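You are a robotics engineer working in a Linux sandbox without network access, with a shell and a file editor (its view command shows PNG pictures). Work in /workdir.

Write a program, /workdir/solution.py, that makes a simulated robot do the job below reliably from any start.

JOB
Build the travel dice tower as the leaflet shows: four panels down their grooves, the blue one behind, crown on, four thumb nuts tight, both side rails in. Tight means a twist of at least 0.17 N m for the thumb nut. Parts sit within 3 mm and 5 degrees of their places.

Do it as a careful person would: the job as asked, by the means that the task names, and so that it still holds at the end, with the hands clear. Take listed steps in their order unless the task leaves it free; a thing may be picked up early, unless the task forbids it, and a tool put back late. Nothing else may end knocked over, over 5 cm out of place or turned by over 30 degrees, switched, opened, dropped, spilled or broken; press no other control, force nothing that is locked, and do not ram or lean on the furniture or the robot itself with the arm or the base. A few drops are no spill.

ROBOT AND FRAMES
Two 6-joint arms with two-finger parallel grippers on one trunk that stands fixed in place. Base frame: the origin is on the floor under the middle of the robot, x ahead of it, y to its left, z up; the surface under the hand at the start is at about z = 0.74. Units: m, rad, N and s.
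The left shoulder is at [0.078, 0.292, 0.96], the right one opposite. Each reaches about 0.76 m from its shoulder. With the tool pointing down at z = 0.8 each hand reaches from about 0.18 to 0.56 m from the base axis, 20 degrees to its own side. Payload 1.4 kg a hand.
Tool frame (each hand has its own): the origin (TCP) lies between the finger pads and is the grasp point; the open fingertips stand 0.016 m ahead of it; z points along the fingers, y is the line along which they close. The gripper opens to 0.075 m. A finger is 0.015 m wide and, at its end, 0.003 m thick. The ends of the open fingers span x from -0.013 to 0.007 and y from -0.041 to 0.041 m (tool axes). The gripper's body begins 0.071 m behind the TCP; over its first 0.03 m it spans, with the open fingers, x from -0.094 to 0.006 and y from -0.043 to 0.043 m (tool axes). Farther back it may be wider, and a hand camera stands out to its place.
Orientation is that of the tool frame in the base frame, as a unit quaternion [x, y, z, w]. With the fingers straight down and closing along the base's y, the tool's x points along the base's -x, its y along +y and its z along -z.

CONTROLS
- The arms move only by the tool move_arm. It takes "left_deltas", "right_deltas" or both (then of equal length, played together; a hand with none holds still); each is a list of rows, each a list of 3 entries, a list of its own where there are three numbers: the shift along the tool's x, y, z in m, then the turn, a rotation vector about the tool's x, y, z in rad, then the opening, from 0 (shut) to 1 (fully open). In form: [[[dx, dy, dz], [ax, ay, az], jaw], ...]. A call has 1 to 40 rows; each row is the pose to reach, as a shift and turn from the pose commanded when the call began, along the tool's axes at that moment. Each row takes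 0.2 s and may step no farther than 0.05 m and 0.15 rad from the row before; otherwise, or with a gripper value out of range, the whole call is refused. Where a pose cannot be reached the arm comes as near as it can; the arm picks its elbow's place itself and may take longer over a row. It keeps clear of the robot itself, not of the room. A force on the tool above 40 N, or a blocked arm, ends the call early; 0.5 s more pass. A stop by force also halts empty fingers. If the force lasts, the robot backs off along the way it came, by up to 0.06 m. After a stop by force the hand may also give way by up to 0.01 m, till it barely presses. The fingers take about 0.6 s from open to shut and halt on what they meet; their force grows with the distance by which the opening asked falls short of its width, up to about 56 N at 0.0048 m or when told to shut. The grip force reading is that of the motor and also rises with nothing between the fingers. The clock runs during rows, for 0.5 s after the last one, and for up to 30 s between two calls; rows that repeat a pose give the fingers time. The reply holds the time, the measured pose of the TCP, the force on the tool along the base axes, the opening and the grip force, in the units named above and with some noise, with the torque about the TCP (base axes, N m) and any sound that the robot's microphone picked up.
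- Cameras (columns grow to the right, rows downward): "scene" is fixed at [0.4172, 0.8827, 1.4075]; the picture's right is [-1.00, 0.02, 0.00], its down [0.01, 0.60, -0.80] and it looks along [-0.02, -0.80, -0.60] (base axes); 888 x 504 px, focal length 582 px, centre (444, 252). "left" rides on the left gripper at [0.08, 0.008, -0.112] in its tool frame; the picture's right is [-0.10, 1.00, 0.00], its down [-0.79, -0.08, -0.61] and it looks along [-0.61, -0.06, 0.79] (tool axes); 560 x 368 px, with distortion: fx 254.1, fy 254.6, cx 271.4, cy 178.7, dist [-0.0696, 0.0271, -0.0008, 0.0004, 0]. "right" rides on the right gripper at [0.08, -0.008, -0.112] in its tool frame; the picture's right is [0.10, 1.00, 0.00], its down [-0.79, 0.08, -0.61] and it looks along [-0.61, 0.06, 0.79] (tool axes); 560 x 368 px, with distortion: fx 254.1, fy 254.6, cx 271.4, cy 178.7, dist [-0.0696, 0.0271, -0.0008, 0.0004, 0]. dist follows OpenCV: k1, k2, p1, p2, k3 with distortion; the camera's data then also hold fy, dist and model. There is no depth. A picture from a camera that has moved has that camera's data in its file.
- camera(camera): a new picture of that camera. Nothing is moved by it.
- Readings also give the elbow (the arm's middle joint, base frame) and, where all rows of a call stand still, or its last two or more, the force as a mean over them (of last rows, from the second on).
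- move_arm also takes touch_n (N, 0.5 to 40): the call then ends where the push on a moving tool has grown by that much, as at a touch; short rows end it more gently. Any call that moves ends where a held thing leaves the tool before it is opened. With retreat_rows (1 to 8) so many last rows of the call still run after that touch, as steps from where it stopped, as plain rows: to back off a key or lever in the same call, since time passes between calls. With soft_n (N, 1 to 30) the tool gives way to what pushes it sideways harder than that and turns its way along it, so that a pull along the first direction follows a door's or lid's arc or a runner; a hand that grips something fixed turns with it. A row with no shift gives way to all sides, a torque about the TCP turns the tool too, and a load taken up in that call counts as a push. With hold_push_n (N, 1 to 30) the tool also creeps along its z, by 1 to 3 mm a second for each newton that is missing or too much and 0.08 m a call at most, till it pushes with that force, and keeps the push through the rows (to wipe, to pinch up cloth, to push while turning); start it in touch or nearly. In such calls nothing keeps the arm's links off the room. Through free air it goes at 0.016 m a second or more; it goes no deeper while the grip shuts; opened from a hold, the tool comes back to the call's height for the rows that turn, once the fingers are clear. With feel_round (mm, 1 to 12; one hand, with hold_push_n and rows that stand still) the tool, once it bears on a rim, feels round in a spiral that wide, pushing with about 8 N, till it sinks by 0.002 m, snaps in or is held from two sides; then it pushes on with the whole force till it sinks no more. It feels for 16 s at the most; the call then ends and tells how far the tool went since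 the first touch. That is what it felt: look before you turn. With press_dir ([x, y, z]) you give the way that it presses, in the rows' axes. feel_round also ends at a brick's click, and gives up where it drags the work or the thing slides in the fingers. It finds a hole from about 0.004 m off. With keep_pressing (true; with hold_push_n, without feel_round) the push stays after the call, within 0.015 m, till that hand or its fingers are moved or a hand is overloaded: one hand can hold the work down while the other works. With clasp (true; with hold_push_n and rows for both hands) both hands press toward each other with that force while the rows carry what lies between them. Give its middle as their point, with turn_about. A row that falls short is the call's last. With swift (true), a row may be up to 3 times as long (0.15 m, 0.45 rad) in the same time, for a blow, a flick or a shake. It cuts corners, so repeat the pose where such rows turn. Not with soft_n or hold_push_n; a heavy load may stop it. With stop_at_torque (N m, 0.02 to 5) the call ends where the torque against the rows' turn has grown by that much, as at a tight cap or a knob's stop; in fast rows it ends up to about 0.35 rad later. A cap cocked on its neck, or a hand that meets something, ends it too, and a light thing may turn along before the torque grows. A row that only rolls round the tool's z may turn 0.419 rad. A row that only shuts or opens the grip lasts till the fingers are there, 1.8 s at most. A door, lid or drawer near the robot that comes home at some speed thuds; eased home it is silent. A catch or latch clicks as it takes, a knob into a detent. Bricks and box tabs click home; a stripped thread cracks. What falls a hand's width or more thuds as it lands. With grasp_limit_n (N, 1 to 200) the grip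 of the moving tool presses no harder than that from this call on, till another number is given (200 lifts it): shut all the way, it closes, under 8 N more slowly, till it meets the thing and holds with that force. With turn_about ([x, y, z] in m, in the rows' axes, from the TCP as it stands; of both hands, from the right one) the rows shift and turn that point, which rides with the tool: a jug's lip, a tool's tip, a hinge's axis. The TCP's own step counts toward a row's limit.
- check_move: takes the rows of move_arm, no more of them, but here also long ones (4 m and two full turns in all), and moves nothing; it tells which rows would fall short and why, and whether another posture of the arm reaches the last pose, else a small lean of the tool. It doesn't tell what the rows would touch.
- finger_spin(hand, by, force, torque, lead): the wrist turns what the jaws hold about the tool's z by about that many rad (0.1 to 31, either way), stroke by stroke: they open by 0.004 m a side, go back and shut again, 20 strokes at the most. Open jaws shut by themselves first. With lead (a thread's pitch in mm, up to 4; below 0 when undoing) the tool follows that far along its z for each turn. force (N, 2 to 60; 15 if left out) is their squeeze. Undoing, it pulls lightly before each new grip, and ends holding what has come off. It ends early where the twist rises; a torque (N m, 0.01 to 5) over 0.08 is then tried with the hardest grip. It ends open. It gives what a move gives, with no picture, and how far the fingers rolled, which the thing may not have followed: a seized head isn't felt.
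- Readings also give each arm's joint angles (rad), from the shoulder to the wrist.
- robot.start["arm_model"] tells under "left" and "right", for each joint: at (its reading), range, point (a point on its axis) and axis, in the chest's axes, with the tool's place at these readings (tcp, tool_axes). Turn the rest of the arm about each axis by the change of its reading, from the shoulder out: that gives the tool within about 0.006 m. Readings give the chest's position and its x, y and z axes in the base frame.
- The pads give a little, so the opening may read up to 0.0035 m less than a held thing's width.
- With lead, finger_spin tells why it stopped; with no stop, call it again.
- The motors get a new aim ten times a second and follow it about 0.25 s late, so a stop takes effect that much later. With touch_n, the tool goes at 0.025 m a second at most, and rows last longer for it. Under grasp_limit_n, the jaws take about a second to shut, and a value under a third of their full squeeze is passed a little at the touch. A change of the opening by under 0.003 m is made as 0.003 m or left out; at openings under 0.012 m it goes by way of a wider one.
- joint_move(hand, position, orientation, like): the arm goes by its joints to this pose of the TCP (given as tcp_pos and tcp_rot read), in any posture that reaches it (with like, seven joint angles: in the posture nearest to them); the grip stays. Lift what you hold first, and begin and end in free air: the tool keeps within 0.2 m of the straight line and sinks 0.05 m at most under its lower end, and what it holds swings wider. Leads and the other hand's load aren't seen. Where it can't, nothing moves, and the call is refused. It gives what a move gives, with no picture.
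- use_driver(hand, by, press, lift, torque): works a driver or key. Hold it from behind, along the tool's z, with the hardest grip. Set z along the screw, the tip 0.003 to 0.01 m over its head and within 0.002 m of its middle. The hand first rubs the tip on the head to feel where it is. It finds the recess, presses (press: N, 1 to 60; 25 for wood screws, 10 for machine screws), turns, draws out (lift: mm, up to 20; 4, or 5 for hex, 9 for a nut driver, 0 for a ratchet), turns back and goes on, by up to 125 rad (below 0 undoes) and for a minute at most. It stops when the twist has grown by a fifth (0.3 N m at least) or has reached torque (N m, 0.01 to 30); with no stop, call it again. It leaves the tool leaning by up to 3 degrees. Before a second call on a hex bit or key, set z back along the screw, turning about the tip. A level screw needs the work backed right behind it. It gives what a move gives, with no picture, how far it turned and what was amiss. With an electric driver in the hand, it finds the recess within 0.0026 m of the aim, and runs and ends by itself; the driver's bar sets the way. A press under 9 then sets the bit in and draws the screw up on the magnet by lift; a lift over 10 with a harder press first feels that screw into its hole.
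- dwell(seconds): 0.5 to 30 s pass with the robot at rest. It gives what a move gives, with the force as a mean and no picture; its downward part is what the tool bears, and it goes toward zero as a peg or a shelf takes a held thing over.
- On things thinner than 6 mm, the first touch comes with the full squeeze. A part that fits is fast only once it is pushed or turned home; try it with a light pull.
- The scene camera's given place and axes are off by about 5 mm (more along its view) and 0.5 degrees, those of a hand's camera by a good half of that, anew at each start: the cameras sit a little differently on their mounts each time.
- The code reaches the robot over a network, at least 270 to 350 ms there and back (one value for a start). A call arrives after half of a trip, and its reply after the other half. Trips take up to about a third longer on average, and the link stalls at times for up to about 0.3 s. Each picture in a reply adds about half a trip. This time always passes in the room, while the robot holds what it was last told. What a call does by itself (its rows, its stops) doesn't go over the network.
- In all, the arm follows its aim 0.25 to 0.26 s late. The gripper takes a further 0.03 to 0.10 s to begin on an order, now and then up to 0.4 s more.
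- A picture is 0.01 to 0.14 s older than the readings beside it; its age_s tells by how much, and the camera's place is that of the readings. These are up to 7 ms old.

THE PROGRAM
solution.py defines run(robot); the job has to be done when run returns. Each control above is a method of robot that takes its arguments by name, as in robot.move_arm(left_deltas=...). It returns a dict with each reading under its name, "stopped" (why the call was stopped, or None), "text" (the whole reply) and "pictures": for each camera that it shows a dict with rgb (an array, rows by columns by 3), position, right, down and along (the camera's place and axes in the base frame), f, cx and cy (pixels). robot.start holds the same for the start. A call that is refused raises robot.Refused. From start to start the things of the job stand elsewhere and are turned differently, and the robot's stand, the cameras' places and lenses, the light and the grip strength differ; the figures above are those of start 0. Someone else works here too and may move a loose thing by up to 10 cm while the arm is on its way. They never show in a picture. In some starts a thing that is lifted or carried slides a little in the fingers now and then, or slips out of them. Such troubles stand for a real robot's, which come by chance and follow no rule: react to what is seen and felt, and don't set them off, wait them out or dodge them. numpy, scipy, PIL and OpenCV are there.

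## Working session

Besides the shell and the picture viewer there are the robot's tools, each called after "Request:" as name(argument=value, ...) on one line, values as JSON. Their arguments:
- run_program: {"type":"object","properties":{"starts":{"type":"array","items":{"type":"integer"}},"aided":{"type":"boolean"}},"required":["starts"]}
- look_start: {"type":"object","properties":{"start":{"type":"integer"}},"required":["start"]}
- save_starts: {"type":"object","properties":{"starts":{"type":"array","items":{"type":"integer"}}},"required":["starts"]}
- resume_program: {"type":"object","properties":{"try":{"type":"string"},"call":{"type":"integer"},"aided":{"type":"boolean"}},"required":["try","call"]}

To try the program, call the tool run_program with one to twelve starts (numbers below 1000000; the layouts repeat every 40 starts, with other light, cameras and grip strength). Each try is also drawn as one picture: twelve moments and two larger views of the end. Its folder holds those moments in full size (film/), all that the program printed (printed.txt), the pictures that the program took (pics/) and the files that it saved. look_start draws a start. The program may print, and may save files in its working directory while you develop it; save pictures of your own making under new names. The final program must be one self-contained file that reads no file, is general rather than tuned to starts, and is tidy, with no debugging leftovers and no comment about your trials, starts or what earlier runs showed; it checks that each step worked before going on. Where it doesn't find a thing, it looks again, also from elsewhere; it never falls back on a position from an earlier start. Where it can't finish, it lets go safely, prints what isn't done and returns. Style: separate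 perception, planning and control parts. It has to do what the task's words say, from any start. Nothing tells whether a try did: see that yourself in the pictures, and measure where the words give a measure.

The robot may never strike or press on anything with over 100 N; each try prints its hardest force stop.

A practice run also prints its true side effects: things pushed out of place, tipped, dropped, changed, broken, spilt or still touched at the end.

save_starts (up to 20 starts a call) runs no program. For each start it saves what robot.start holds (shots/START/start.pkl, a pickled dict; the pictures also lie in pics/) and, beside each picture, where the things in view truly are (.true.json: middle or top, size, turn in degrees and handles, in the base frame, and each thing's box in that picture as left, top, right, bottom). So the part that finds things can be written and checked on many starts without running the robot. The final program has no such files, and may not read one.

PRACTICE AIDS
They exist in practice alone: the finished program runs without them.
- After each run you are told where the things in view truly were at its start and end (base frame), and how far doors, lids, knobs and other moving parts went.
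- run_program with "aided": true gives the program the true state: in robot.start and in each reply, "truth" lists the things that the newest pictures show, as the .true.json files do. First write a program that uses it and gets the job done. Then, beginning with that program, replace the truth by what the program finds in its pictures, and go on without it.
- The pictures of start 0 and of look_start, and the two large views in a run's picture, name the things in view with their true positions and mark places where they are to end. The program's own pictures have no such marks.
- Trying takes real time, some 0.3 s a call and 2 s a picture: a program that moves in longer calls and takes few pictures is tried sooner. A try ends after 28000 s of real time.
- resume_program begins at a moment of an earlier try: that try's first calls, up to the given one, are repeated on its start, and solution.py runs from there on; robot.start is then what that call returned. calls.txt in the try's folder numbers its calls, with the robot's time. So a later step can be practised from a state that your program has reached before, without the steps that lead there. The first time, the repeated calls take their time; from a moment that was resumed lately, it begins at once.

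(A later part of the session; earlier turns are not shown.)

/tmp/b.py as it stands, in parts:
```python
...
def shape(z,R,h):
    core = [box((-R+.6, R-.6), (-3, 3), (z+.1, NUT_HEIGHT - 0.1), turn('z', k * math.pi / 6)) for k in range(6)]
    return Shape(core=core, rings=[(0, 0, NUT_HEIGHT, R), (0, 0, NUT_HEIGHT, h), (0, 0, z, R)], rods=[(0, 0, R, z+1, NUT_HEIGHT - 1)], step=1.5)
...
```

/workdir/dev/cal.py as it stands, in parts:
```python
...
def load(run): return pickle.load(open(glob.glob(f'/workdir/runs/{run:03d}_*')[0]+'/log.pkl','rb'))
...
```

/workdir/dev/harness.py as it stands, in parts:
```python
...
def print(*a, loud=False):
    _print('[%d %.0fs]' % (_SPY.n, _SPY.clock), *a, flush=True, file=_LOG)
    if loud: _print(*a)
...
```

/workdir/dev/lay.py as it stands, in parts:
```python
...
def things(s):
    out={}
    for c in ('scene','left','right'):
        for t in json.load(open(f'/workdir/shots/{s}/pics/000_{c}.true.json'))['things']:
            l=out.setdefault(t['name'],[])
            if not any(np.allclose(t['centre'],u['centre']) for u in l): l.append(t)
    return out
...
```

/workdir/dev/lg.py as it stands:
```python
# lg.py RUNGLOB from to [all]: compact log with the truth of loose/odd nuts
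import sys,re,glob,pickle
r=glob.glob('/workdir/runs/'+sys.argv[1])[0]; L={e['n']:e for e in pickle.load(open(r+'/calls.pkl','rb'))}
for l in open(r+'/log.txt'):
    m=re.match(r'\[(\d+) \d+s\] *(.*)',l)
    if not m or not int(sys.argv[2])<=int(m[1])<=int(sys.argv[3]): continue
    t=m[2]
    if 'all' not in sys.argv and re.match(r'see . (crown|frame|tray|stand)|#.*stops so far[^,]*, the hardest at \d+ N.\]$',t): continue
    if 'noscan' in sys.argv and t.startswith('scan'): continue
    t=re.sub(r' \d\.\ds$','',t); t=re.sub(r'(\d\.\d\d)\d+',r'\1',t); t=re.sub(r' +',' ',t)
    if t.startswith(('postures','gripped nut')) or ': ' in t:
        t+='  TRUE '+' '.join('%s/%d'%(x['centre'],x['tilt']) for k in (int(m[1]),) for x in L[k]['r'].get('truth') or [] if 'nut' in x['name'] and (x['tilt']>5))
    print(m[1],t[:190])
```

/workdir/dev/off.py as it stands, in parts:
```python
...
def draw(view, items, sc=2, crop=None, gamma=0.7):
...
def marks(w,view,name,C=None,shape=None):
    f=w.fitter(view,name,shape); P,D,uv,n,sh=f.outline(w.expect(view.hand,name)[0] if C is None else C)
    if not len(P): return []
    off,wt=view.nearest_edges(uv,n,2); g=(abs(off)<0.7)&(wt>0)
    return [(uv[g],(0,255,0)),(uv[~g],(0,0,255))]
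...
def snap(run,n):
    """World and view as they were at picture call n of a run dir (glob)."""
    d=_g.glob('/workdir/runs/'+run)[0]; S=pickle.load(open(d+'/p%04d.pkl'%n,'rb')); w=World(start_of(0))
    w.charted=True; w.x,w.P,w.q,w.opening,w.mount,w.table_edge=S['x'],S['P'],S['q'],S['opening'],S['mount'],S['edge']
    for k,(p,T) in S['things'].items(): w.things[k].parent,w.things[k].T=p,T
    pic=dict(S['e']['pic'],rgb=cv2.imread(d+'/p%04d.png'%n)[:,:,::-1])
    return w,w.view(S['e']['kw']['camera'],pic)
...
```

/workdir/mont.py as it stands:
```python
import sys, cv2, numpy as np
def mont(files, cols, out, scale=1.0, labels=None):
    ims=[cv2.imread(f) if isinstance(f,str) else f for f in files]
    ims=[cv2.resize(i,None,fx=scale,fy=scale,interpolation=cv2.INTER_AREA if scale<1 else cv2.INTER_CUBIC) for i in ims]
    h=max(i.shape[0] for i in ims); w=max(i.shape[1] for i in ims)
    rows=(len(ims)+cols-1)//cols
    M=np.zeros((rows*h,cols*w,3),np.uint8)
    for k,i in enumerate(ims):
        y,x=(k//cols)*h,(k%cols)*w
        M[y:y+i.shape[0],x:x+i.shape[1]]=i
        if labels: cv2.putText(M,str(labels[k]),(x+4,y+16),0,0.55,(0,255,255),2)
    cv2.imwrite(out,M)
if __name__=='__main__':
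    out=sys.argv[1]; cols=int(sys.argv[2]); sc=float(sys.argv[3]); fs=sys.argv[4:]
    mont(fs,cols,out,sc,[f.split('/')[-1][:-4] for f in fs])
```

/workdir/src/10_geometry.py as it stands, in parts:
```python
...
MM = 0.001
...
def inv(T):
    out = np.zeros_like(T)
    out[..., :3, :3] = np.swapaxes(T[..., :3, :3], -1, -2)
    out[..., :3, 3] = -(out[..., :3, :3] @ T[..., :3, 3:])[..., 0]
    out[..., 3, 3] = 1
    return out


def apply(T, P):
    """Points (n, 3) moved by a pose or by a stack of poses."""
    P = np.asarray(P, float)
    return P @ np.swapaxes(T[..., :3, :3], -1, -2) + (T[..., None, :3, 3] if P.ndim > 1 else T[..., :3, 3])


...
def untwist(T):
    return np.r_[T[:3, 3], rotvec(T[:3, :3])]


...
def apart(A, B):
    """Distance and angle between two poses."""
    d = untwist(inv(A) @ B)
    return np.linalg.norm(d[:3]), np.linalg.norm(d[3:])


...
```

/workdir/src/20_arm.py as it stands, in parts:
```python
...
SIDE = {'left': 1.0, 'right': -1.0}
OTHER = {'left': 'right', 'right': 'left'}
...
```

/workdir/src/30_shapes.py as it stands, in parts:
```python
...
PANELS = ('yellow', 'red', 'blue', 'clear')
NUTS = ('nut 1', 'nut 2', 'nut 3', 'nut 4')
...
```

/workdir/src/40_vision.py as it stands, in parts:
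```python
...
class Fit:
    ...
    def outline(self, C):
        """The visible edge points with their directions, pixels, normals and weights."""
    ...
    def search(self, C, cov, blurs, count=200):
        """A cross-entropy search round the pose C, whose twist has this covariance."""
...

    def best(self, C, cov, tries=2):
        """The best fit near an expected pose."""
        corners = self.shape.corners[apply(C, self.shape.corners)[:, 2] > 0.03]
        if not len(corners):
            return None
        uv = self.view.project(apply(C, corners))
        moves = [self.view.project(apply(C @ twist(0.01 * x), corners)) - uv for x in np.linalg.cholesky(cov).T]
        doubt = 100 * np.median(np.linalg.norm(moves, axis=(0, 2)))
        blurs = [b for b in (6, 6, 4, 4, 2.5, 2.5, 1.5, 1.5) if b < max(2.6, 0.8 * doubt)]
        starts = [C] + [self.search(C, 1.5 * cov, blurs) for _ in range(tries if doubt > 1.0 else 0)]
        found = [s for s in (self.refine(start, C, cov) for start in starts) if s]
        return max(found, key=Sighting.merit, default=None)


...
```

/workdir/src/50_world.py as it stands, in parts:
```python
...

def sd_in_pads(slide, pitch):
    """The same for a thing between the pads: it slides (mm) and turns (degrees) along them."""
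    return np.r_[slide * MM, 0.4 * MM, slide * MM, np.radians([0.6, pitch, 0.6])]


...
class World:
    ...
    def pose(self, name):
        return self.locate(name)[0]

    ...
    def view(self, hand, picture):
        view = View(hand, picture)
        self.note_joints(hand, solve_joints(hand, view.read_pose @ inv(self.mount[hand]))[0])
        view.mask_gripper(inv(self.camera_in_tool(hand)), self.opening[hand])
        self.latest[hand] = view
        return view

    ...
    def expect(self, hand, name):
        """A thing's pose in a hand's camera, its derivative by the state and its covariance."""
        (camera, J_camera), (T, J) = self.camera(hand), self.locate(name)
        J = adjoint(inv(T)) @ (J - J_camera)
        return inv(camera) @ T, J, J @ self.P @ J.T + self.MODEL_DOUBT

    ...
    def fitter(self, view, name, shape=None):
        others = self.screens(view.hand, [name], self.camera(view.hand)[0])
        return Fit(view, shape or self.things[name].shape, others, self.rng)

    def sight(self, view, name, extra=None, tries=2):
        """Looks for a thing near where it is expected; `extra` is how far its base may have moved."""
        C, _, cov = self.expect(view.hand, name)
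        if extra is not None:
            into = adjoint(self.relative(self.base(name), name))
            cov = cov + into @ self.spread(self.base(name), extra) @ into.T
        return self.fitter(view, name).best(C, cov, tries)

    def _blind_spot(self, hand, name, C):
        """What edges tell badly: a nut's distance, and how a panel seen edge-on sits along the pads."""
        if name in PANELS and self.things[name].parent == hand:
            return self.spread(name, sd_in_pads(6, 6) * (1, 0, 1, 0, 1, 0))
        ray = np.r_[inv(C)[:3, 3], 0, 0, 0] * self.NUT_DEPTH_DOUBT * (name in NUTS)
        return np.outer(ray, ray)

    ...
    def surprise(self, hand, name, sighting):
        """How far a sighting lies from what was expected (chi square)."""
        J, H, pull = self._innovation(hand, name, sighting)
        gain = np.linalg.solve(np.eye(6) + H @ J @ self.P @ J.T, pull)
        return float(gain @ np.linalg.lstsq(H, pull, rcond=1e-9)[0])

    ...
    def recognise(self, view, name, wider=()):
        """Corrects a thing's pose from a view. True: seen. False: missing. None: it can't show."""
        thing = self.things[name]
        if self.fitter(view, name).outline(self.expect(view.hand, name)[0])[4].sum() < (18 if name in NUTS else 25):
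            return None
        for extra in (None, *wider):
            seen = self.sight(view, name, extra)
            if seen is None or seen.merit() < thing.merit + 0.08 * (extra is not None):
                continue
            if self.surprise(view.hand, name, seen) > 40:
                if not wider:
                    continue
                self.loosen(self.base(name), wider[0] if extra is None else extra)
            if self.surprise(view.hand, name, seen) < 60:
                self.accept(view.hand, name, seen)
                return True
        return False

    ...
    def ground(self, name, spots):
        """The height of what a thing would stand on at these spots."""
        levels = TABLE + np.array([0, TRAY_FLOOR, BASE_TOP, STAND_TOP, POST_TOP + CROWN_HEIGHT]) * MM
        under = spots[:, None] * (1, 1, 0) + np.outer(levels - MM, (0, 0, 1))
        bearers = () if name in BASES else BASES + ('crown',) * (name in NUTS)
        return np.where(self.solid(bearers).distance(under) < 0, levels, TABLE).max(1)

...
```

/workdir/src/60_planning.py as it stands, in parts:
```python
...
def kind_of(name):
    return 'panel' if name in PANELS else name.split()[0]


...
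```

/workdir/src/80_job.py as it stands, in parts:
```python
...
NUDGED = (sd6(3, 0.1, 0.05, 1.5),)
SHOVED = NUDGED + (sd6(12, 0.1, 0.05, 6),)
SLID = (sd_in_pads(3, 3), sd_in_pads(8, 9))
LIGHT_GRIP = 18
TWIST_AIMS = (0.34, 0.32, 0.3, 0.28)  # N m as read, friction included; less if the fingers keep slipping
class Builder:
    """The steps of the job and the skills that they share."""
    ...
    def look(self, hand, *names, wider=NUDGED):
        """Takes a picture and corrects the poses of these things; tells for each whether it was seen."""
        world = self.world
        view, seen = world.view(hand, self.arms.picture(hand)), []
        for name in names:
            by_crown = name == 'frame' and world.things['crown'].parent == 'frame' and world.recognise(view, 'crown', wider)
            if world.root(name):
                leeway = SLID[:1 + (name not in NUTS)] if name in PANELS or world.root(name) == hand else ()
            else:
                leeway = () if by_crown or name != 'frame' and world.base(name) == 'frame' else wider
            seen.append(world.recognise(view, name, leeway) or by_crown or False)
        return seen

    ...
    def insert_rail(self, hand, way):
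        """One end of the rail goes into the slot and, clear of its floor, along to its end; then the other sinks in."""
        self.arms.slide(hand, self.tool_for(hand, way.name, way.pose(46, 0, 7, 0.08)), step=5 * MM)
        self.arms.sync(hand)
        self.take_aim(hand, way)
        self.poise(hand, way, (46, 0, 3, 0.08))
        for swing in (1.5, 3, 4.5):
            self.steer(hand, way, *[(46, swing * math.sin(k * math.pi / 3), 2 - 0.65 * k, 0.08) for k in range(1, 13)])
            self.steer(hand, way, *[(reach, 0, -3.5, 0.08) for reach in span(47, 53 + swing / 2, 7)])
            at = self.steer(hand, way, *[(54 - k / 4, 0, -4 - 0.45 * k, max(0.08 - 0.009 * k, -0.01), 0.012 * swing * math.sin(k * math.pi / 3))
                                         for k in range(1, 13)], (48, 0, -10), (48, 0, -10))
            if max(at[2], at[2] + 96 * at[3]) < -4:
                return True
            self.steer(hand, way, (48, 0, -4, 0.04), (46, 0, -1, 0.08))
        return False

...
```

```bash
cd /workdir; cat > /tmp/e1.py <<'E'
from dev.ed import *
sub(50, "np.outer(levels - MM, (0, 0, 1))", "np.outer(levels - 3 * MM, (0, 0, 1))")
sub(50, '''    return np.r_[slide * MM, 0.4 * MM, slide * MM, np.radians([0.6, pitch, 0.6])]
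''', '''    return np.r_[slide * MM, 0.4 * MM * give, slide * MM, np.radians([0.6 * give, pitch, 0.6 * give])]
''')
sub(50, '''def sd_in_pads(slide, pitch):
    """The same for a thing between the pads: it slides (mm) and turns (degrees) along them."""''',
 '''def sd_in_pads(slide, pitch, give=True):
    """The same for a thing between the pads: it slides (mm) and turns (degrees) along them, and they may give."""''')
sub(50, "sd_in_pads(6, 6) * (1, 0, 1, 0, 1, 0)", "sd_in_pads(6, 6, give=False)")
sub(50, '''        return self.fitter(view, name).best(C, cov, tries)
''', '''        edge_on = name in PANELS and self.things[name].parent == view.hand  # its two faces are easily mixed up
        return self.fitter(view, name).best(C, cov, allowed=lambda seen: not edge_on or self.surprise(view.hand, name, seen) < 40)
''')
sub(50, "def sight(self, view, name, extra=None, tries=2):", "def sight(self, view, name, extra=None):")
sub(40, "def best(self, C, cov, tries=2):", "def best(self, C, cov, tries=2, allowed=bool):")
sub(40, "for start in starts) if s]", "for start in starts) if s and allowed(s)]")
sub(50, '''        for extra in (None, *wider):
            seen = self.sight(view, name, extra)
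            if seen is None or seen.merit() < thing.merit + 0.08 * (extra is not None):
                continue
            if self.surprise''', '''        trials = ((self.sight(view, name, extra), extra) for extra in (None, *wider))
        trials = ((seen.merit() - 0.08 * (extra is not None), seen, extra) for seen, extra in trials if seen)
        if name in PANELS and thing.parent == OTHER[view.hand]:  # slid along its length, it still matches in part
            trials = sorted(trials, key=lambda trial: -trial[0])
        for merit, seen, extra in trials:
            if merit < thing.merit:
                continue
            if self.surprise''')
sub(80, "SLID = (sd_in_pads(3, 3), sd_in_pads(8, 9))\n", '''SLID = {'panel': (sd_in_pads(3, 3, give=False), sd_in_pads(8, 9, give=False)), 'nut': (sd_in_pads(3, 0.7),)}
SLID.update(dict.fromkeys(('frame', 'crown', 'rail'), (sd_in_pads(3, 3), sd_in_pads(8, 9))))
''')
sub(80, "leeway = SLID[:1 + (name not in NUTS)] if", "leeway = SLID[kind_of(name)] if")
sub(80, "at[2] + 96 * at[3]) < -4:", "at[2] + 96 * at[3]) < -3.2:")
E
cp -r src /tmp/src_old; python /tmp/e1.py; grep -n "tries" src/50_world.py | head
cat > dev/t36.py <<'E'
# replay the pictures of held panels: old (logged) state against the present code, both against the truth
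exec(open('/workdir/dev/off.py').read())
import glob
b=Builder.__new__(Builder)
def truth(t,key):
    x=[x for x in t or [] if key(x['name'])]
    return x[0] if x else None
def err(w,name,t):
    f,p=truth(t,lambda s:s=='tower frame'),truth(t,lambda s:s.endswith('panel') and name in s)
    if not f or not p: return None
    P=apply(w.pose(name),w.things[name].shape.corners); c=(P.min(0)+P.max(0))/2
    return apply(w.pose(name),w.things[name].shape.middle)-apply(w.pose('frame'),w.things['frame'].shape.middle)-(np.array(p['centre'])-f['centre'])
N=0
for d in sorted(sum([glob.glob('/workdir/runs/'+g) for g in sys.argv[1:]],[])):
    calls={e['n']:e for e in pickle.load(open(d+'/calls.pkl','rb'))}
    for f in sorted(glob.glob(d+'/p0*.pkl')):
        S=pickle.load(open(f,'rb')); n=int(f[-8:-4])
        held=[(k,p) for k,(p,T) in S['things'].items() if p in SIDE and k in PANELS]
        if not held: continue
        name,hand=held[0]
        w,v=snap(d.split('/')[-1],n)
        if v.hand==hand: continue
        w.recognise(v,'frame',NUDGED)
        if w.fitter(v,name).outline(w.expect(v.hand,name)[0])[4].sum()<25: continue
        C=w.expect(v.hand,name)[0]; N+=1
        tr=[w.sight(v,name,e) for e in (None,)+SLID['panel']]
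        m=[s.merit() if s else 0 for s in tr]
        if max(m[1:])>m[0]+0.05:
            e0=err(w,name,calls[n]['r'].get('truth')); T0=w.pose(name)
            s=[w.surprise(v.hand,name,x) if x else -1 for x in tr]
            r=w.recognise(v,name,SLID['panel']); e1=err(w,name,calls[n]['r'].get('truth'))
            print(d[-12:],n,name,np.round(m,2),np.round(s),r,None if e0 is None else (np.round(e0*1e3,1),np.round(e1*1e3,1)),'moved %.1f'%(apart(T0,w.pose(name))[0]*1e3),flush=True)
print(N)
E
(timeout 560 python dev/t36.py '033*' > /tmp/a.txt 2>&1 &  timeout 560 python dev/t36.py '031*' > /tmp/b.txt 2>&1; wait); cat /tmp/a.txt /tmp/b.txt
```

```text
260:        seen = Fit(view, self.fingers, Solid([]), self.rng).best(C, J @ self.P @ J.T + 4 * self.MODEL_DOUBT, tries=3)
033_start162 160 clear [0.56 0.58 0.73] [3. 3. 2.] True (array([ 0.2, -1.3, -0.1]), array([ 0.1, -1.1,  0.7])) moved 0.9
033_start168 171 clear [0.68 0.75 0.75] [2. 5. 5.] True (array([0.6, 0.3, 0.8]), array([0.6, 0.1, 0.7])) moved 0.2
033_start172 126 blue [0.69 0.85 0.93] [ 5.  9. 13.] True (array([-0.1,  0.2,  1.5]), array([-0.1,  0.5,  1.1])) moved 0.5
033_start172 129 blue [0.57 0.83 0.86] [ 5.  8. 14.] True (array([0.9, 1.3, 1.2]), array([0.7, 0.8, 0.9])) moved 0.5
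033_start181 63 yellow [0.57 0.7  0.71] [2. 3. 3.] True (array([ 0.3, -0.6,  1.4]), array([-0.2, -0.6,  1.4])) moved 0.9
033_start181 99 red [0.67 0.72 0.72] [1. 4. 2.] True (array([ 2.5, -1.3,  0.6]), array([ 1.5, -0.4, -0.1])) moved 1.5
033_start188 65 yellow [0.56 0.61 0.66] [ 4.  6. 10.] True (array([-0.1,  0.8,  0.5]), array([-0.4,  0.9,  0.6])) moved 0.1
033_start189 74 yellow [0.57 0.68 0.66] [19. 27. 30.] True (array([-0.7,  1.5,  1.3]), array([-6.5,  1.4,  0.3])) moved 5.4
033_start190 256 blue [0.65 0.77 0.77] [15. 29. 27.] True (array([-1.5, -7.6,  8. ]), array([-1.4, -8.3,  8.2])) moved 0.8
033_start190 261 blue [0.57 0.68 0.8 ] [  4.   6. 200.] True (array([ 1.3, -7.8,  5.1]), array([ 1. , -5.7,  4.8])) moved 3.7
033_start190 267 blue [0.78 0.86 0.88] [ 14.  36. 178.] True (array([ 0.6, -8.3,  5.2]), array([-0.5,  0.6,  1.3])) moved 17.2
033_start190 270 blue [0.68 0.74 0.71] [14. 55. 61.] True (array([-0.5, -0.4,  2.3]), array([ 0.1, -4. ,  3.8])) moved 5.7
033_start190 273 blue [0.49 0.82 0.81] [26. 89. 90.] True (array([-0.3, -1.5,  3.1]), array([-0.5, -0.1,  1.3])) moved 7.0
033_start190 295 blue [0.8  0.81 0.91] [19. 28. 93.] True (array([  1.7,  -9.2, -13.4]), array([ 0.7, -1.1, -0.3])) moved 15.3
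033_start190 298 blue [0.6  0.66 0.64] [ 6. 76. 77.] True (array([  0.2,  -5.1, -15.6]), array([  0.3,  -4.5, -15.6])) moved 0.7
033_start190 316 blue [0.16 0.22 0.22] [   0.  209. 1657.] False (array([  5.1, -16.4, -62.1]), array([  5.1, -16.4, -62.1])) moved 0.0
033_start190 323 blue [0.06 0.07 0.11] [  0.  38. 293.] False (array([  6.1, -33.4, -60.8]), array([  6.1, -33.4, -60.8])) moved 0.0
033_start190 326 blue [0.03 0.06 0.09] [   0.   81. 1431.] False (array([  6.3, -33.7, -60.9]), array([  6.3, -33.7, -60.9])) moved 0.0
033_start195 143 blue [0.32 0.39 0.32] [4. 4. 3.] False (array([-0.9, -4.7,  1.5]), array([-0.9, -4.7,  1.5])) moved 0.0
033_start195 177 clear [0.55 0.73 0.4 ] [  2.   3. 114.] True (array([ 0.6, -1. ,  0. ]), array([-0.2, -0.3,  0.5])) moved 1.2
033_start198 127 blue [0.73 0.8  0.83] [12. 12. 13.] True (array([ 2.4, -2.8,  2.6]), array([ 2.4, -2.2,  1.6])) moved 1.6
151
/031_start61 143 clear [0.79 0.85 0.84] [ 2. 48. 48.] True (array([ 2.3,  3.2, 11.2]), array([ 2.1,  4.7, 11.3])) moved 1.9
/031_start64 125 blue [0.61 0.75 0.77] [ 3. 16. 16.] True (array([ 1.8, -3.3,  1.8]), array([ 1.8, -3.3,  1.3])) moved 0.6
/031_start72 123 blue [0.63 0.68 0.67] [ 5. 12. 12.] True (array([-1.6, -1.6,  2. ]), array([-1.3, -1.9,  2.3])) moved 0.5
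/031_start77 118 blue [0.46 0.56 0.56] [ 3. 10. 11.] False (array([1.5, 0.8, 2.6]), array([1.5, 0.8, 2.6])) moved 0.0
109
```

```bash
cd /workdir; python dev/lg.py 033_start189 66 82 all noscan | head -30; cat > /tmp/v1.py <<'E'
exec(open('/workdir/dev/off.py').read())
ims=[]
for run,n,name in [('033_start189',74,'yellow'),('031_start61',143,'clear')]:
    w,v=snap(run,n); w.recognise(v,'frame',NUDGED)
    C=w.expect(v.hand,name)[0]; uv=w.fitter(v,name).outline(C)[2]; c=uv.mean(0).astype(int)
    crop=(max(c[0]-90,0),max(c[1]-90,0),max(c[0]-90,0)+180,max(c[1]-90,0)+180)
    ims.append(draw(v,[],sc=3,crop=crop))
    for e in (None,SLID['panel'][0]):
        s=w.sight(v,name,e); print(s.merit(), untwist(inv(C)@s.C))
        ims.append(draw(v,marks(w,v,name,s.C),sc=3,crop=crop))
ims=[cv2.resize(i,(540,540)) for i in ims]
cv2.imwrite('/workdir/v/m.png',np.vstack([np.hstack(ims[:3]),np.hstack(ims[3:])]))
E
python /tmp/v1.py
```

```text
69 steer [38.5 -2. -4. 0.1 0.16] -> [36.87 -0.41 -5.12 0.09 0.15 -0.00] [1.5, -0.6, 0.2]
70 steer [43.5 0. -4. 0.1 0.08] -> [40.42 -0.20 -5.31 0.10 0.08 0.00] [1.6, -1.4, -0.1]
71 steer [ 40. 0. -16. 0. 0.] -> [ 40.18 0.25 -15.48 0.00 -0.00 0.00] [0.0, 0.6, -0.6]
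72 steer [ 39.5 0. -70.48] -> [ 40.23 -0.26 -70.02 -0.00 -0.00 0.00] [-0.2, 0.5, 0.2]
73 steer [ 39.5 0. -107.5] -> [ 40.04 -1.22 -101.82 -0.00 -0.00 0.00] [-0.1, -0.2, 4.4]
74 see r frame True (0.67 n376 c1.0 s5) moved 0.8 0.5
75 see l frame True (0.67 n1107 c1.0 s6) moved 0.6 0.2
75 see l yellow True (0.63 n94 c1.0 s0) moved 0.0 0.0
75 entered [True, True] [[-38.77 -0.53 -0.31]
78 see l frame True (0.67 n1120 c1.0 s5) moved 0.2 0.1
78 see l yellow True (0.77 n141 c1.0 s21) moved 1.2 0.4
79 see r frame True (0.68 n442 c1.0 s5) moved 0.3 0.1
79 see r yellow False (0.40 n48 c1.0 s0) moved 0.0 0.0
79 seated [-0.00 -0.00 -0. -0.00 -0.00 -0.00] -0.00 0.00
79 ===== fit the red
81 see l stand True (0.93 n150 c1.0 s2) moved 0.2 0.0
81 see l red True (0.67 n220 c0.9 s21) moved 0.6 1.3
0.5698747067101683 [ 0.006 -0.    -0.001 -0.002 -0.004 -0.005]
0.6841399793664841 [ 0.005 -0.    -0.001  0.     0.015  0.002]
0.7865805954742678 [-0.002 -0.     0.     0.001  0.005 -0.002]
0.8513955302090257 [-0.    -0.001 -0.012  0.001  0.006 -0.003]
```

View /workdir/v/m.png

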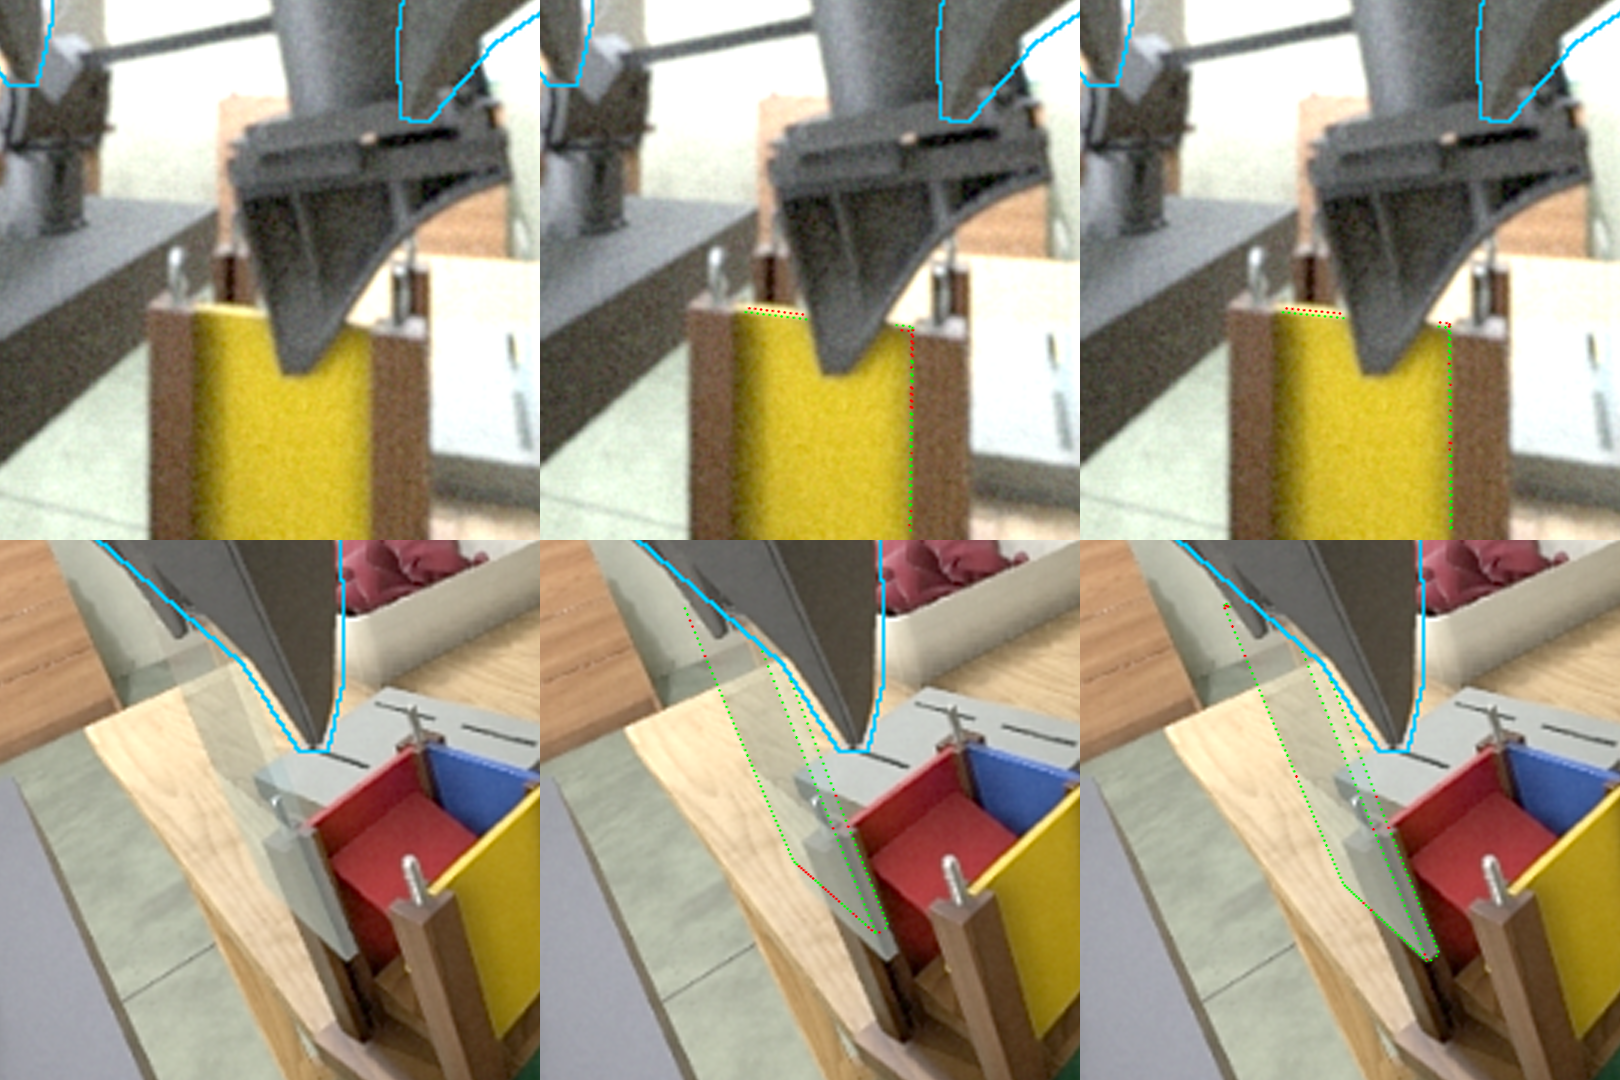

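```bash
cd /workdir; cat > /tmp/e2.py <<'E'
from dev.ed import *
cut(50, "        trials = ((self.sight(view, name, extra), extra)", "            if self.surprise(view.hand, name, seen) > 40:", '''        trials = ((seen, extra) for extra in (None, *wider) if (seen := self.sight(view, name, extra)))
        if name in PANELS and thing.parent == OTHER[view.hand]:  # slid along its length, it still matches in part
            trials = sorted(trials, key=lambda trial: 0.03 * (trial[1] is not None) - trial[0].merit())
        for seen, extra in trials:
            if seen.merit() < thing.merit + 0.08 * (extra is not None):
                continue
''')
E
python /tmp/e2.py; sed -n '/def recognise/,/return False/p' src/50_world.py
sed -i 's/if max(m\[1:\])>m\[0\]+0.05:/if max(m[1:])>m[0]+0.03 and max(w.surprise(v.hand,name,x) for x in tr if x)>20:/' dev/t36.py
(timeout 560 python dev/t36.py '033*' '026*' > /tmp/a.txt 2>&1 &  timeout 560 python dev/t36.py '031*' '028*' > /tmp/b.txt 2>&1; wait); cat /tmp/a.txt /tmp/b.txt | sed 's/array//g'
```

```text
    def recognise(self, view, name, wider=()):
        """Corrects a thing's pose from a view. True: seen. False: missing. None: it can't show."""
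        thing = self.things[name]
        if self.fitter(view, name).outline(self.expect(view.hand, name)[0])[4].sum() < (18 if name in NUTS else 25):
            return None
        trials = ((seen, extra) for extra in (None, *wider) if (seen := self.sight(view, name, extra)))
        if name in PANELS and thing.parent == OTHER[view.hand]:  # slid along its length, it still matches in part
            trials = sorted(trials, key=lambda trial: 0.03 * (trial[1] is not None) - trial[0].merit())
        for seen, extra in trials:
            if seen.merit() < thing.merit + 0.08 * (extra is not None):
                continue
            if self.surprise(view.hand, name, seen) > 40:
                if not wider:
                    continue
                self.loosen(self.base(name), wider[0] if extra is None else extra)
            if self.surprise(view.hand, name, seen) < 60:
                self.accept(view.hand, name, seen)
                return True
        return False
/026_start45 87 yellow [0.61 0.8  0.82] [19. 19. 20.] True (([ 2.5, -0.6,  1.1]), ([1.7, 0.2, 1.6])) moved 1.1
/026_start47 64 yellow [0.51 0.88 0.88] [ 7. 81. 81.] True (([ 1.1, -0.2,  3.7]), ([0. , 0. , 0.8])) moved 2.9
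/026_start47 67 yellow [0.48 0.83 0.83] [  6. 120. 120.] True (([ 0.8, -0.8,  2.8]), ([-0.1, -0.6,  0.5])) moved 2.3
/026_start49 56 yellow [0.34 0.76 0.75] [ 3. 31. 31.] True (([ 2.1, -0.3, -0.3]), ([0.9, 0.2, 0.9])) moved 2.1
/026_start55 65 yellow [0.45 0.8  0.8 ] [ 9. 44. 44.] True (([ 1.9, -1.5,  1.2]), ([-1.1, -0.7,  1. ])) moved 2.1
/026_start59 62 yellow [0.63 0.68 0.69] [20. 31. 32.] True (([ 2.1, -1.2,  0.2]), ([ 0.4, -1.8,  0.9])) moved 1.6
/026_start68 68 yellow [0.69 0.73 0.71] [ 5. 20. 20.] True (([3. , 0.2, 0.1]), ([2.8, 0.4, 0.6])) moved 0.6
/026_start68 96 red [0.59 0.64 0.64] [14. 25. 25.] True (([3.4, 0.4, 3.4]), ([4.1, 0.3, 2.1])) moved 1.5
/026_start68 124 blue [0.37 0.54 0.54] [15. 60. 58.] True (([  1. , -11. ,   0.5]), ([ 0.5, -8.2,  5.7])) moved 9.0
/026_start68 127 blue [0.46 0.55 0.66] [  3.  91. 117.] True (([ 0.6, -6.8,  3. ]), ([-6.5, 27.8,  6.3])) moved 44.0
/026_start70 57 yellow [0.55 0.77 0.77] [12. 23. 23.] True (([2.1, 0.5, 0.3]), ([1. , 0.6, 0.9])) moved 1.0
/026_start70 60 yellow [0.56 0.77 0.75] [ 5. 33. 33.] True (([ 2.3,  0.8, -0.4]), ([1.4, 0.8, 0.1])) moved 0.8
/026_start70 148 clear [0.45 0.56 0.58] [  0. 148. 845.] True (([ 0.3, -0.6,  1. ]), ([-3.8, 20.7, -7.7])) moved 18.7
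/026_start71 73 yellow [0.59 0.62 0.63] [22. 21. 21.] True (([ 3.6, -0.4,  0.2]), ([ 2.2, -0.9,  0.7])) moved 1.3
033_start172 137 blue [0.54 0.57 0.37] [  3.   3. 551.] True (([-1.1, -0.8,  0.5]), ([ 0.5, -0. ,  0.7])) moved 1.7
033_start189 74 yellow [0.57 0.68 0.66] [19. 27. 30.] True (([-0.7,  1.5,  1.3]), ([-6.5,  1.4,  0.3])) moved 5.4
033_start190 256 blue [0.65 0.77 0.77] [15. 29. 27.] True (([-1.5, -7.6,  8. ]), ([-1.4, -8.3,  8.2])) moved 0.8
033_start190 261 blue [0.57 0.68 0.8 ] [  4.   6. 200.] True (([ 1.3, -7.8,  5.1]), ([ 1. , -5.7,  4.8])) moved 3.7
033_start190 267 blue [0.78 0.86 0.88] [ 14.  36. 178.] True (([ 0.6, -8.3,  5.2]), ([-0.5,  0.6,  1.3])) moved 17.2
033_start190 270 blue [0.68 0.74 0.71] [14. 55. 61.] True (([-0.5, -0.4,  2.3]), ([ 0.2, -4.5, -0.8])) moved 12.4
033_start190 273 blue [0.49 0.82 0.81] [26. 89. 90.] True (([-0.3, -1.5,  3.1]), ([-0.5, -0.1,  1.3])) moved 7.0
033_start190 295 blue [0.8  0.81 0.91] [19. 28. 93.] True (([  1.7,  -9.2, -13.4]), ([ 0.7, -1.1, -0.3])) moved 15.3
033_start190 298 blue [0.6  0.66 0.64] [ 6. 76. 77.] True (([  0.2,  -5.1, -15.6]), ([  0.3,  -4.8, -21.2])) moved 5.7
033_start190 316 blue [0.16 0.22 0.22] [   0.  209. 1657.] False (([  5.1, -16.4, -62.1]), ([  5.1, -16.4, -62.1])) moved 0.0
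033_start190 320 blue [0.14 0.18 0.17] [  1.  71. 344.] False (([  5.4, -29.3, -60.6]), ([  5.4, -29.3, -60.6])) moved 0.0
033_start190 323 blue [0.06 0.07 0.11] [  0.  38. 293.] False (([  6.1, -33.4, -60.8]), ([  6.1, -33.4, -60.8])) moved 0.0
033_start190 326 blue [0.03 0.06 0.09] [   0.   81. 1431.] False (([  6.3, -33.7, -60.9]), ([  6.3, -33.7, -60.9])) moved 0.0
033_start190 328 blue [0.15 0.15 0.2 ] [   0.    1. 5006.] False (([  7.5, -34.6, -61. ]), ([  7.5, -34.6, -61. ])) moved 0.0
033_start195 177 clear [0.55 0.73 0.4 ] [  2.   3. 114.] True (([ 0.6, -1. ,  0. ]), ([-0.2, -0.3,  0.5])) moved 1.2
224
/028_start48 123 blue [0.48 0.58 0.49] [10. 20. 16.] True (([ 1.1, -1.4, -0.7]), ([ 2. , -5.5,  2.9])) moved 5.8
/031_start61 143 clear [0.79 0.85 0.84] [ 2. 48. 48.] True (([ 2.3,  3.2, 11.2]), ([ 1.9,  2.8, -0.4])) moved 11.6
/031_start67 58 yellow [0.62 0.65 0.63] [36. 36. 35.] True (([ 2.1, -4.1, -0.1]), ([-1.3, -0.3,  3.3])) moved 3.6
178
```

```bash
cd /workdir; cat > /tmp/e3.py <<'E'
from dev.ed import *
cut(50, "        trials = ((seen, extra) for extra", "            if seen.merit() < thing.merit + 0.08", '''        for seen, extra in self._trials(view, name, wider):
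''')
sub(50, '''    def recognise(self, view, name, wider=()):
''', '''    def _trials(self, view, name, wider):
        """Sightings with more and more leeway, each with that leeway.

        A panel that has slid along its length still matches in part, so there a clearly better fit goes first.
        """
        trials = ((seen, extra) for extra in (None, *wider) if (seen := self.sight(view, name, extra)))
        if name not in PANELS or self.things[name].parent != OTHER[view.hand]:
            return trials
        trials = list(trials)
        return sorted(trials, key=lambda trial: -max(trial[0].merit(), 0.75, trials[0][0].merit() + 0.03))

    def recognise(self, view, name, wider=()):
''')
E
python /tmp/e3.py; python dev/t36.py 026_start70 026_start47 031_start61 033_start190 | sed 's/array//g' | head -12; python dev/lg.py 033_start190 291 330 noscan | cut -c1-150
```

```text
/026_start47 64 yellow [0.51 0.88 0.88] [ 7. 81. 81.] True (([ 1.1, -0.2,  3.7]), ([0. , 0. , 0.8])) moved 2.9
/026_start47 67 yellow [0.48 0.83 0.83] [  6. 120. 120.] True (([ 0.8, -0.8,  2.8]), ([-0.1, -0.6,  0.5])) moved 2.3
/026_start70 57 yellow [0.55 0.77 0.77] [12. 23. 23.] True (([2.1, 0.5, 0.3]), ([1. , 0.6, 0.9])) moved 1.0
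/026_start70 60 yellow [0.56 0.77 0.75] [ 5. 33. 33.] True (([ 2.3,  0.8, -0.4]), ([1.4, 0.8, 0.1])) moved 0.8
/026_start70 148 clear [0.45 0.56 0.58] [  0. 148. 845.] True (([ 0.3, -0.6,  1. ]), ([ 0.3, -0.5,  1. ])) moved 0.1
/031_start61 143 clear [0.79 0.85 0.84] [ 2. 48. 48.] True (([ 2.3,  3.2, 11.2]), ([ 1.9,  2.8, -0.4])) moved 11.6
033_start190 256 blue [0.65 0.77 0.77] [15. 29. 27.] True (([-1.5, -7.6,  8. ]), ([-1.4, -8.3,  8.2])) moved 0.8
033_start190 261 blue [0.57 0.68 0.8 ] [  4.   6. 200.] True (([ 1.3, -7.8,  5.1]), ([ 1.5, -7.8,  5.1])) moved 0.2
033_start190 267 blue [0.78 0.86 0.88] [ 14.  36. 178.] True (([ 0.6, -8.3,  5.2]), ([-0.5,  0.6,  1.3])) moved 17.2
033_start190 270 blue [0.68 0.74 0.71] [14. 55. 61.] True (([-0.5, -0.4,  2.3]), ([ 0.1, -4. ,  3.8])) moved 5.7
033_start190 273 blue [0.49 0.82 0.81] [26. 89. 90.] True (([-0.3, -1.5,  3.1]), ([-0.5, -0.1,  1.3])) moved 7.0
033_start190 295 blue [0.8  0.81 0.91] [19. 28. 93.] True (([  1.7,  -9.2, -13.4]), ([ 0.7, -1.1, -0.3])) moved 15.3
291 see l blue True (0.70 n121 c0.6 s2) moved 0.4 0.3
294 see l blue True (0.67 n119 c0.7 s2) moved 0.5 0.1
295 see r blue True (0.80 n165 c1.0 s18) moved 6.0 0.3
295 watch [40.28 21.53 6.06 0.08 0.17 0.00] doubt 0.76
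297 see l blue True (0.59 n123 c0.7 s0) moved 0.0 0.0
298 see r blue True (0.61 n181 c1.0 s6) moved 0.7 0.1
298 watch [30.89 -4.88 9.66 0.10 0.15 -0.00] doubt 0.55
301 steer [38.5 -2. -4. 0.1 0.16] -> [37.72 -0.26 -4.77 0.09 0.16 -0.00] [1.0, -0.5, 0.0]
302 steer [43.5 0. -4. 0.1 0.08] -> [37.46 3.95 -4.22 0.11 0.07 -0.01] [2.7, -1.1, -0.2]
303 steer [43.5 0. -4. 0.1 0.08] -> [36.78 0.62 -4.31 0.11 0.07 -0.00] [2.3, -0.3, -0.1]
304 steer [43.5 0. -4. 0.1 0.08] -> [42.49 6.23 -5.21 0.10 0.08 -0.01] [2.8, -0.5, 1.0]
305 steer [ 40. 0. -16. 0. 0.] -> [ 38.54 4.36 -15.87 0.00 -0.00 -0.01] [1.6, 0.1, 0.3]
306 steer [ 39.5 0. -70.87] -> [ 1.19 10.57 -44.33 0.11 -0.01 -0.05] [-2.5, -3.8, 12.1]
307 steer [ 39.5 0. -99.33] -> [-12.50 11.81 -63.21 0.15 -0.02 -0.05] [-2.9, -4.1, 18.0]
308 TRUE MOVE tower frame [ 0.28 0.08 0.82 -0.09 0. ] -> [ 0.29 0.09 0.82 -0.08 0. ]
308 steer [ 39.5 0. -118.21] -> [-12.70 17.81 -93.55 0.14 -0.03 -0.06] [-1.4, -4.8, 10.9]
309 TRUE MOVE tower frame [ 0.29 0.09 0.82 -0.08 0. ] -> [ 0.29 0.10 0.82 -0.08 0. ]
309 steer [ 39.5 0. -139.5] -> [ 26.92 18.10 -110.07 0.04 0.00 -0.06] [-2.0, 4.4, 17.9]
310 steer [ 39.5 0. -139.5] -> [ 29.28 17.11 -111.01 0.04 0.00 -0.05] [-1.9, 3.6, 18.2]
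312 see l blue False (0.16 n110 c0.1 s4) (0.44 n102 c0.1 s538) (0.48 n95 c0.2 s599) moved 0.0 0.0
312 entered [False, False] [[-47.46 -17.25 26.29]
313 fit the blue: the blue did not go in  TRUE 
319 see l blue False (0.14 n123 c0.2 s1) (0.43 n111 c0.2 s432) (0.51 n92 c0.3 s500) moved 0.0 0.0
320 see r blue False (0.16 n170 c0.2 s1) (0.16 n156 c0.2 s68) (0.16 n127 c0.1 s324) moved 0.0 0.0
320 watch [20.33 19.21 8.86 0.09 0.15 0.00] doubt 2.14
322 see l blue False (0.15 n121 c0.1 s3) (0.42 n113 c0.2 s474) (0.49 n90 c0.2 s534) moved 0.0 0.0
323 see r blue False (0.06 n73 c0.0 s0) (0.08 n75 c0.1 s48) (0.10 n58 c0.1 s153) moved 0.0 0.0
323 watch [16.12 19.29 8.76 0.09 0.15 0.00] doubt 0.94
325 see l blue False (0.15 n123 c0.1 s2) (0.41 n113 c0.2 s472) (0.42 n123 c0.2 s479) moved 0.0 0.0
326 see r blue False (0.03 n153 c0.2 s1) (0.06 n153 c0.2 s44) (0.10 n136 c0.3 s1402) moved 0.0 0.0
326 watch [15.97 19.26 8.74 0.09 0.15 0.00] doubt 0.89
326 fit the blue: the blue cannot be seen well enough over the frame  TRUE 
330 see l blue False (0.11 n122 c0.2 s4) (0.40 n111 c0.3 s489) (0.42 n140 c0.3 s379) moved 0.0 0.0
```

```bash
cd /workdir; python - <<'E'
import glob,re,numpy as np
A=[];B=[];C=[]
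for r in glob.glob('runs/03[13]_*')+glob.glob('runs/028_*'):
    cur=None
    for l in open(r+'/log.txt'):
        m=re.search(r'===== fit the (\w+)',l)
        if m: cur=m[1]
        m=re.search(r'steer \[(.*?)\] -> \[(.*?)\]',l)
        if not m: continue
        a,b=[np.array(x.split(),float) for x in m.groups()]
        if cur in('yellow','red','blue','clear'):
            if len(a)==5 and a[2]==-16: A.append((abs(b[1]),r[-7:],cur))
            if len(a)==3: B.append((abs(b[0]-39.5),abs(b[1]),r[-7:],cur))
        if cur=='crown' and len(a)==3: C.append((abs(b[0]),abs(b[1])))
print(len(A),[(round(a,1),r,c) for a,r,c in sorted(A)[-7:]])
print([(round(x[0],1),)+x[2:] for x in sorted(B)[-14:]]); print([(round(x[1],1),)+x[2:] for x in sorted(B,key=lambda x:x[1])[-14:]]); print(np.max(C,0))
E
```

```text
129 [(np.float64(2.0), 'start61', 'clear'), (np.float64(2.0), 'start76', 'blue'), (np.float64(2.1), 'start58', 'blue'), (np.float64(3.4), 'start60', 'clear'), (np.float64(3.7), 'start60', 'clear'), (np.float64(4.2), 'start60', 'clear'), (np.float64(4.4), 'tart190', 'blue')]
[(np.float64(4.3), 'tart198', 'clear'), (np.float64(4.3), 'start64', 'blue'), (np.float64(4.5), 'start61', 'clear'), (np.float64(4.9), 'tart195', 'blue'), (np.float64(5.0), 'start61', 'clear'), (np.float64(5.1), 'start61', 'clear'), (np.float64(5.4), 'tart195', 'blue'), (np.float64(5.5), 'tart195', 'blue'), (np.float64(8.6), 'tart195', 'blue'), (np.float64(10.2), 'tart190', 'blue'), (np.float64(12.6), 'tart190', 'blue'), (np.float64(38.3), 'tart190', 'blue'), (np.float64(52.0), 'tart190', 'blue'), (np.float64(52.2), 'tart190', 'blue')]
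[(np.float64(2.9), 'start63', 'blue'), (np.float64(3.0), 'tart188', 'blue'), (np.float64(3.1), 'start46', 'blue'), (np.float64(3.2), 'tart195', 'clear'), (np.float64(3.3), 'start76', 'blue'), (np.float64(3.4), 'start76', 'blue'), (np.float64(3.6), 'start61', 'yellow'), (np.float64(3.9), 'start76', 'blue'), (np.float64(5.1), 'start61', 'yellow'), (np.float64(10.6), 'tart190', 'blue'), (np.float64(11.8), 'tart190', 'blue'), (np.float64(17.1), 'tart190', 'blue'), (np.float64(17.8), 'tart190', 'blue'), (np.float64(18.1), 'tart190', 'blue')]
[1.1894 1.1448]
```

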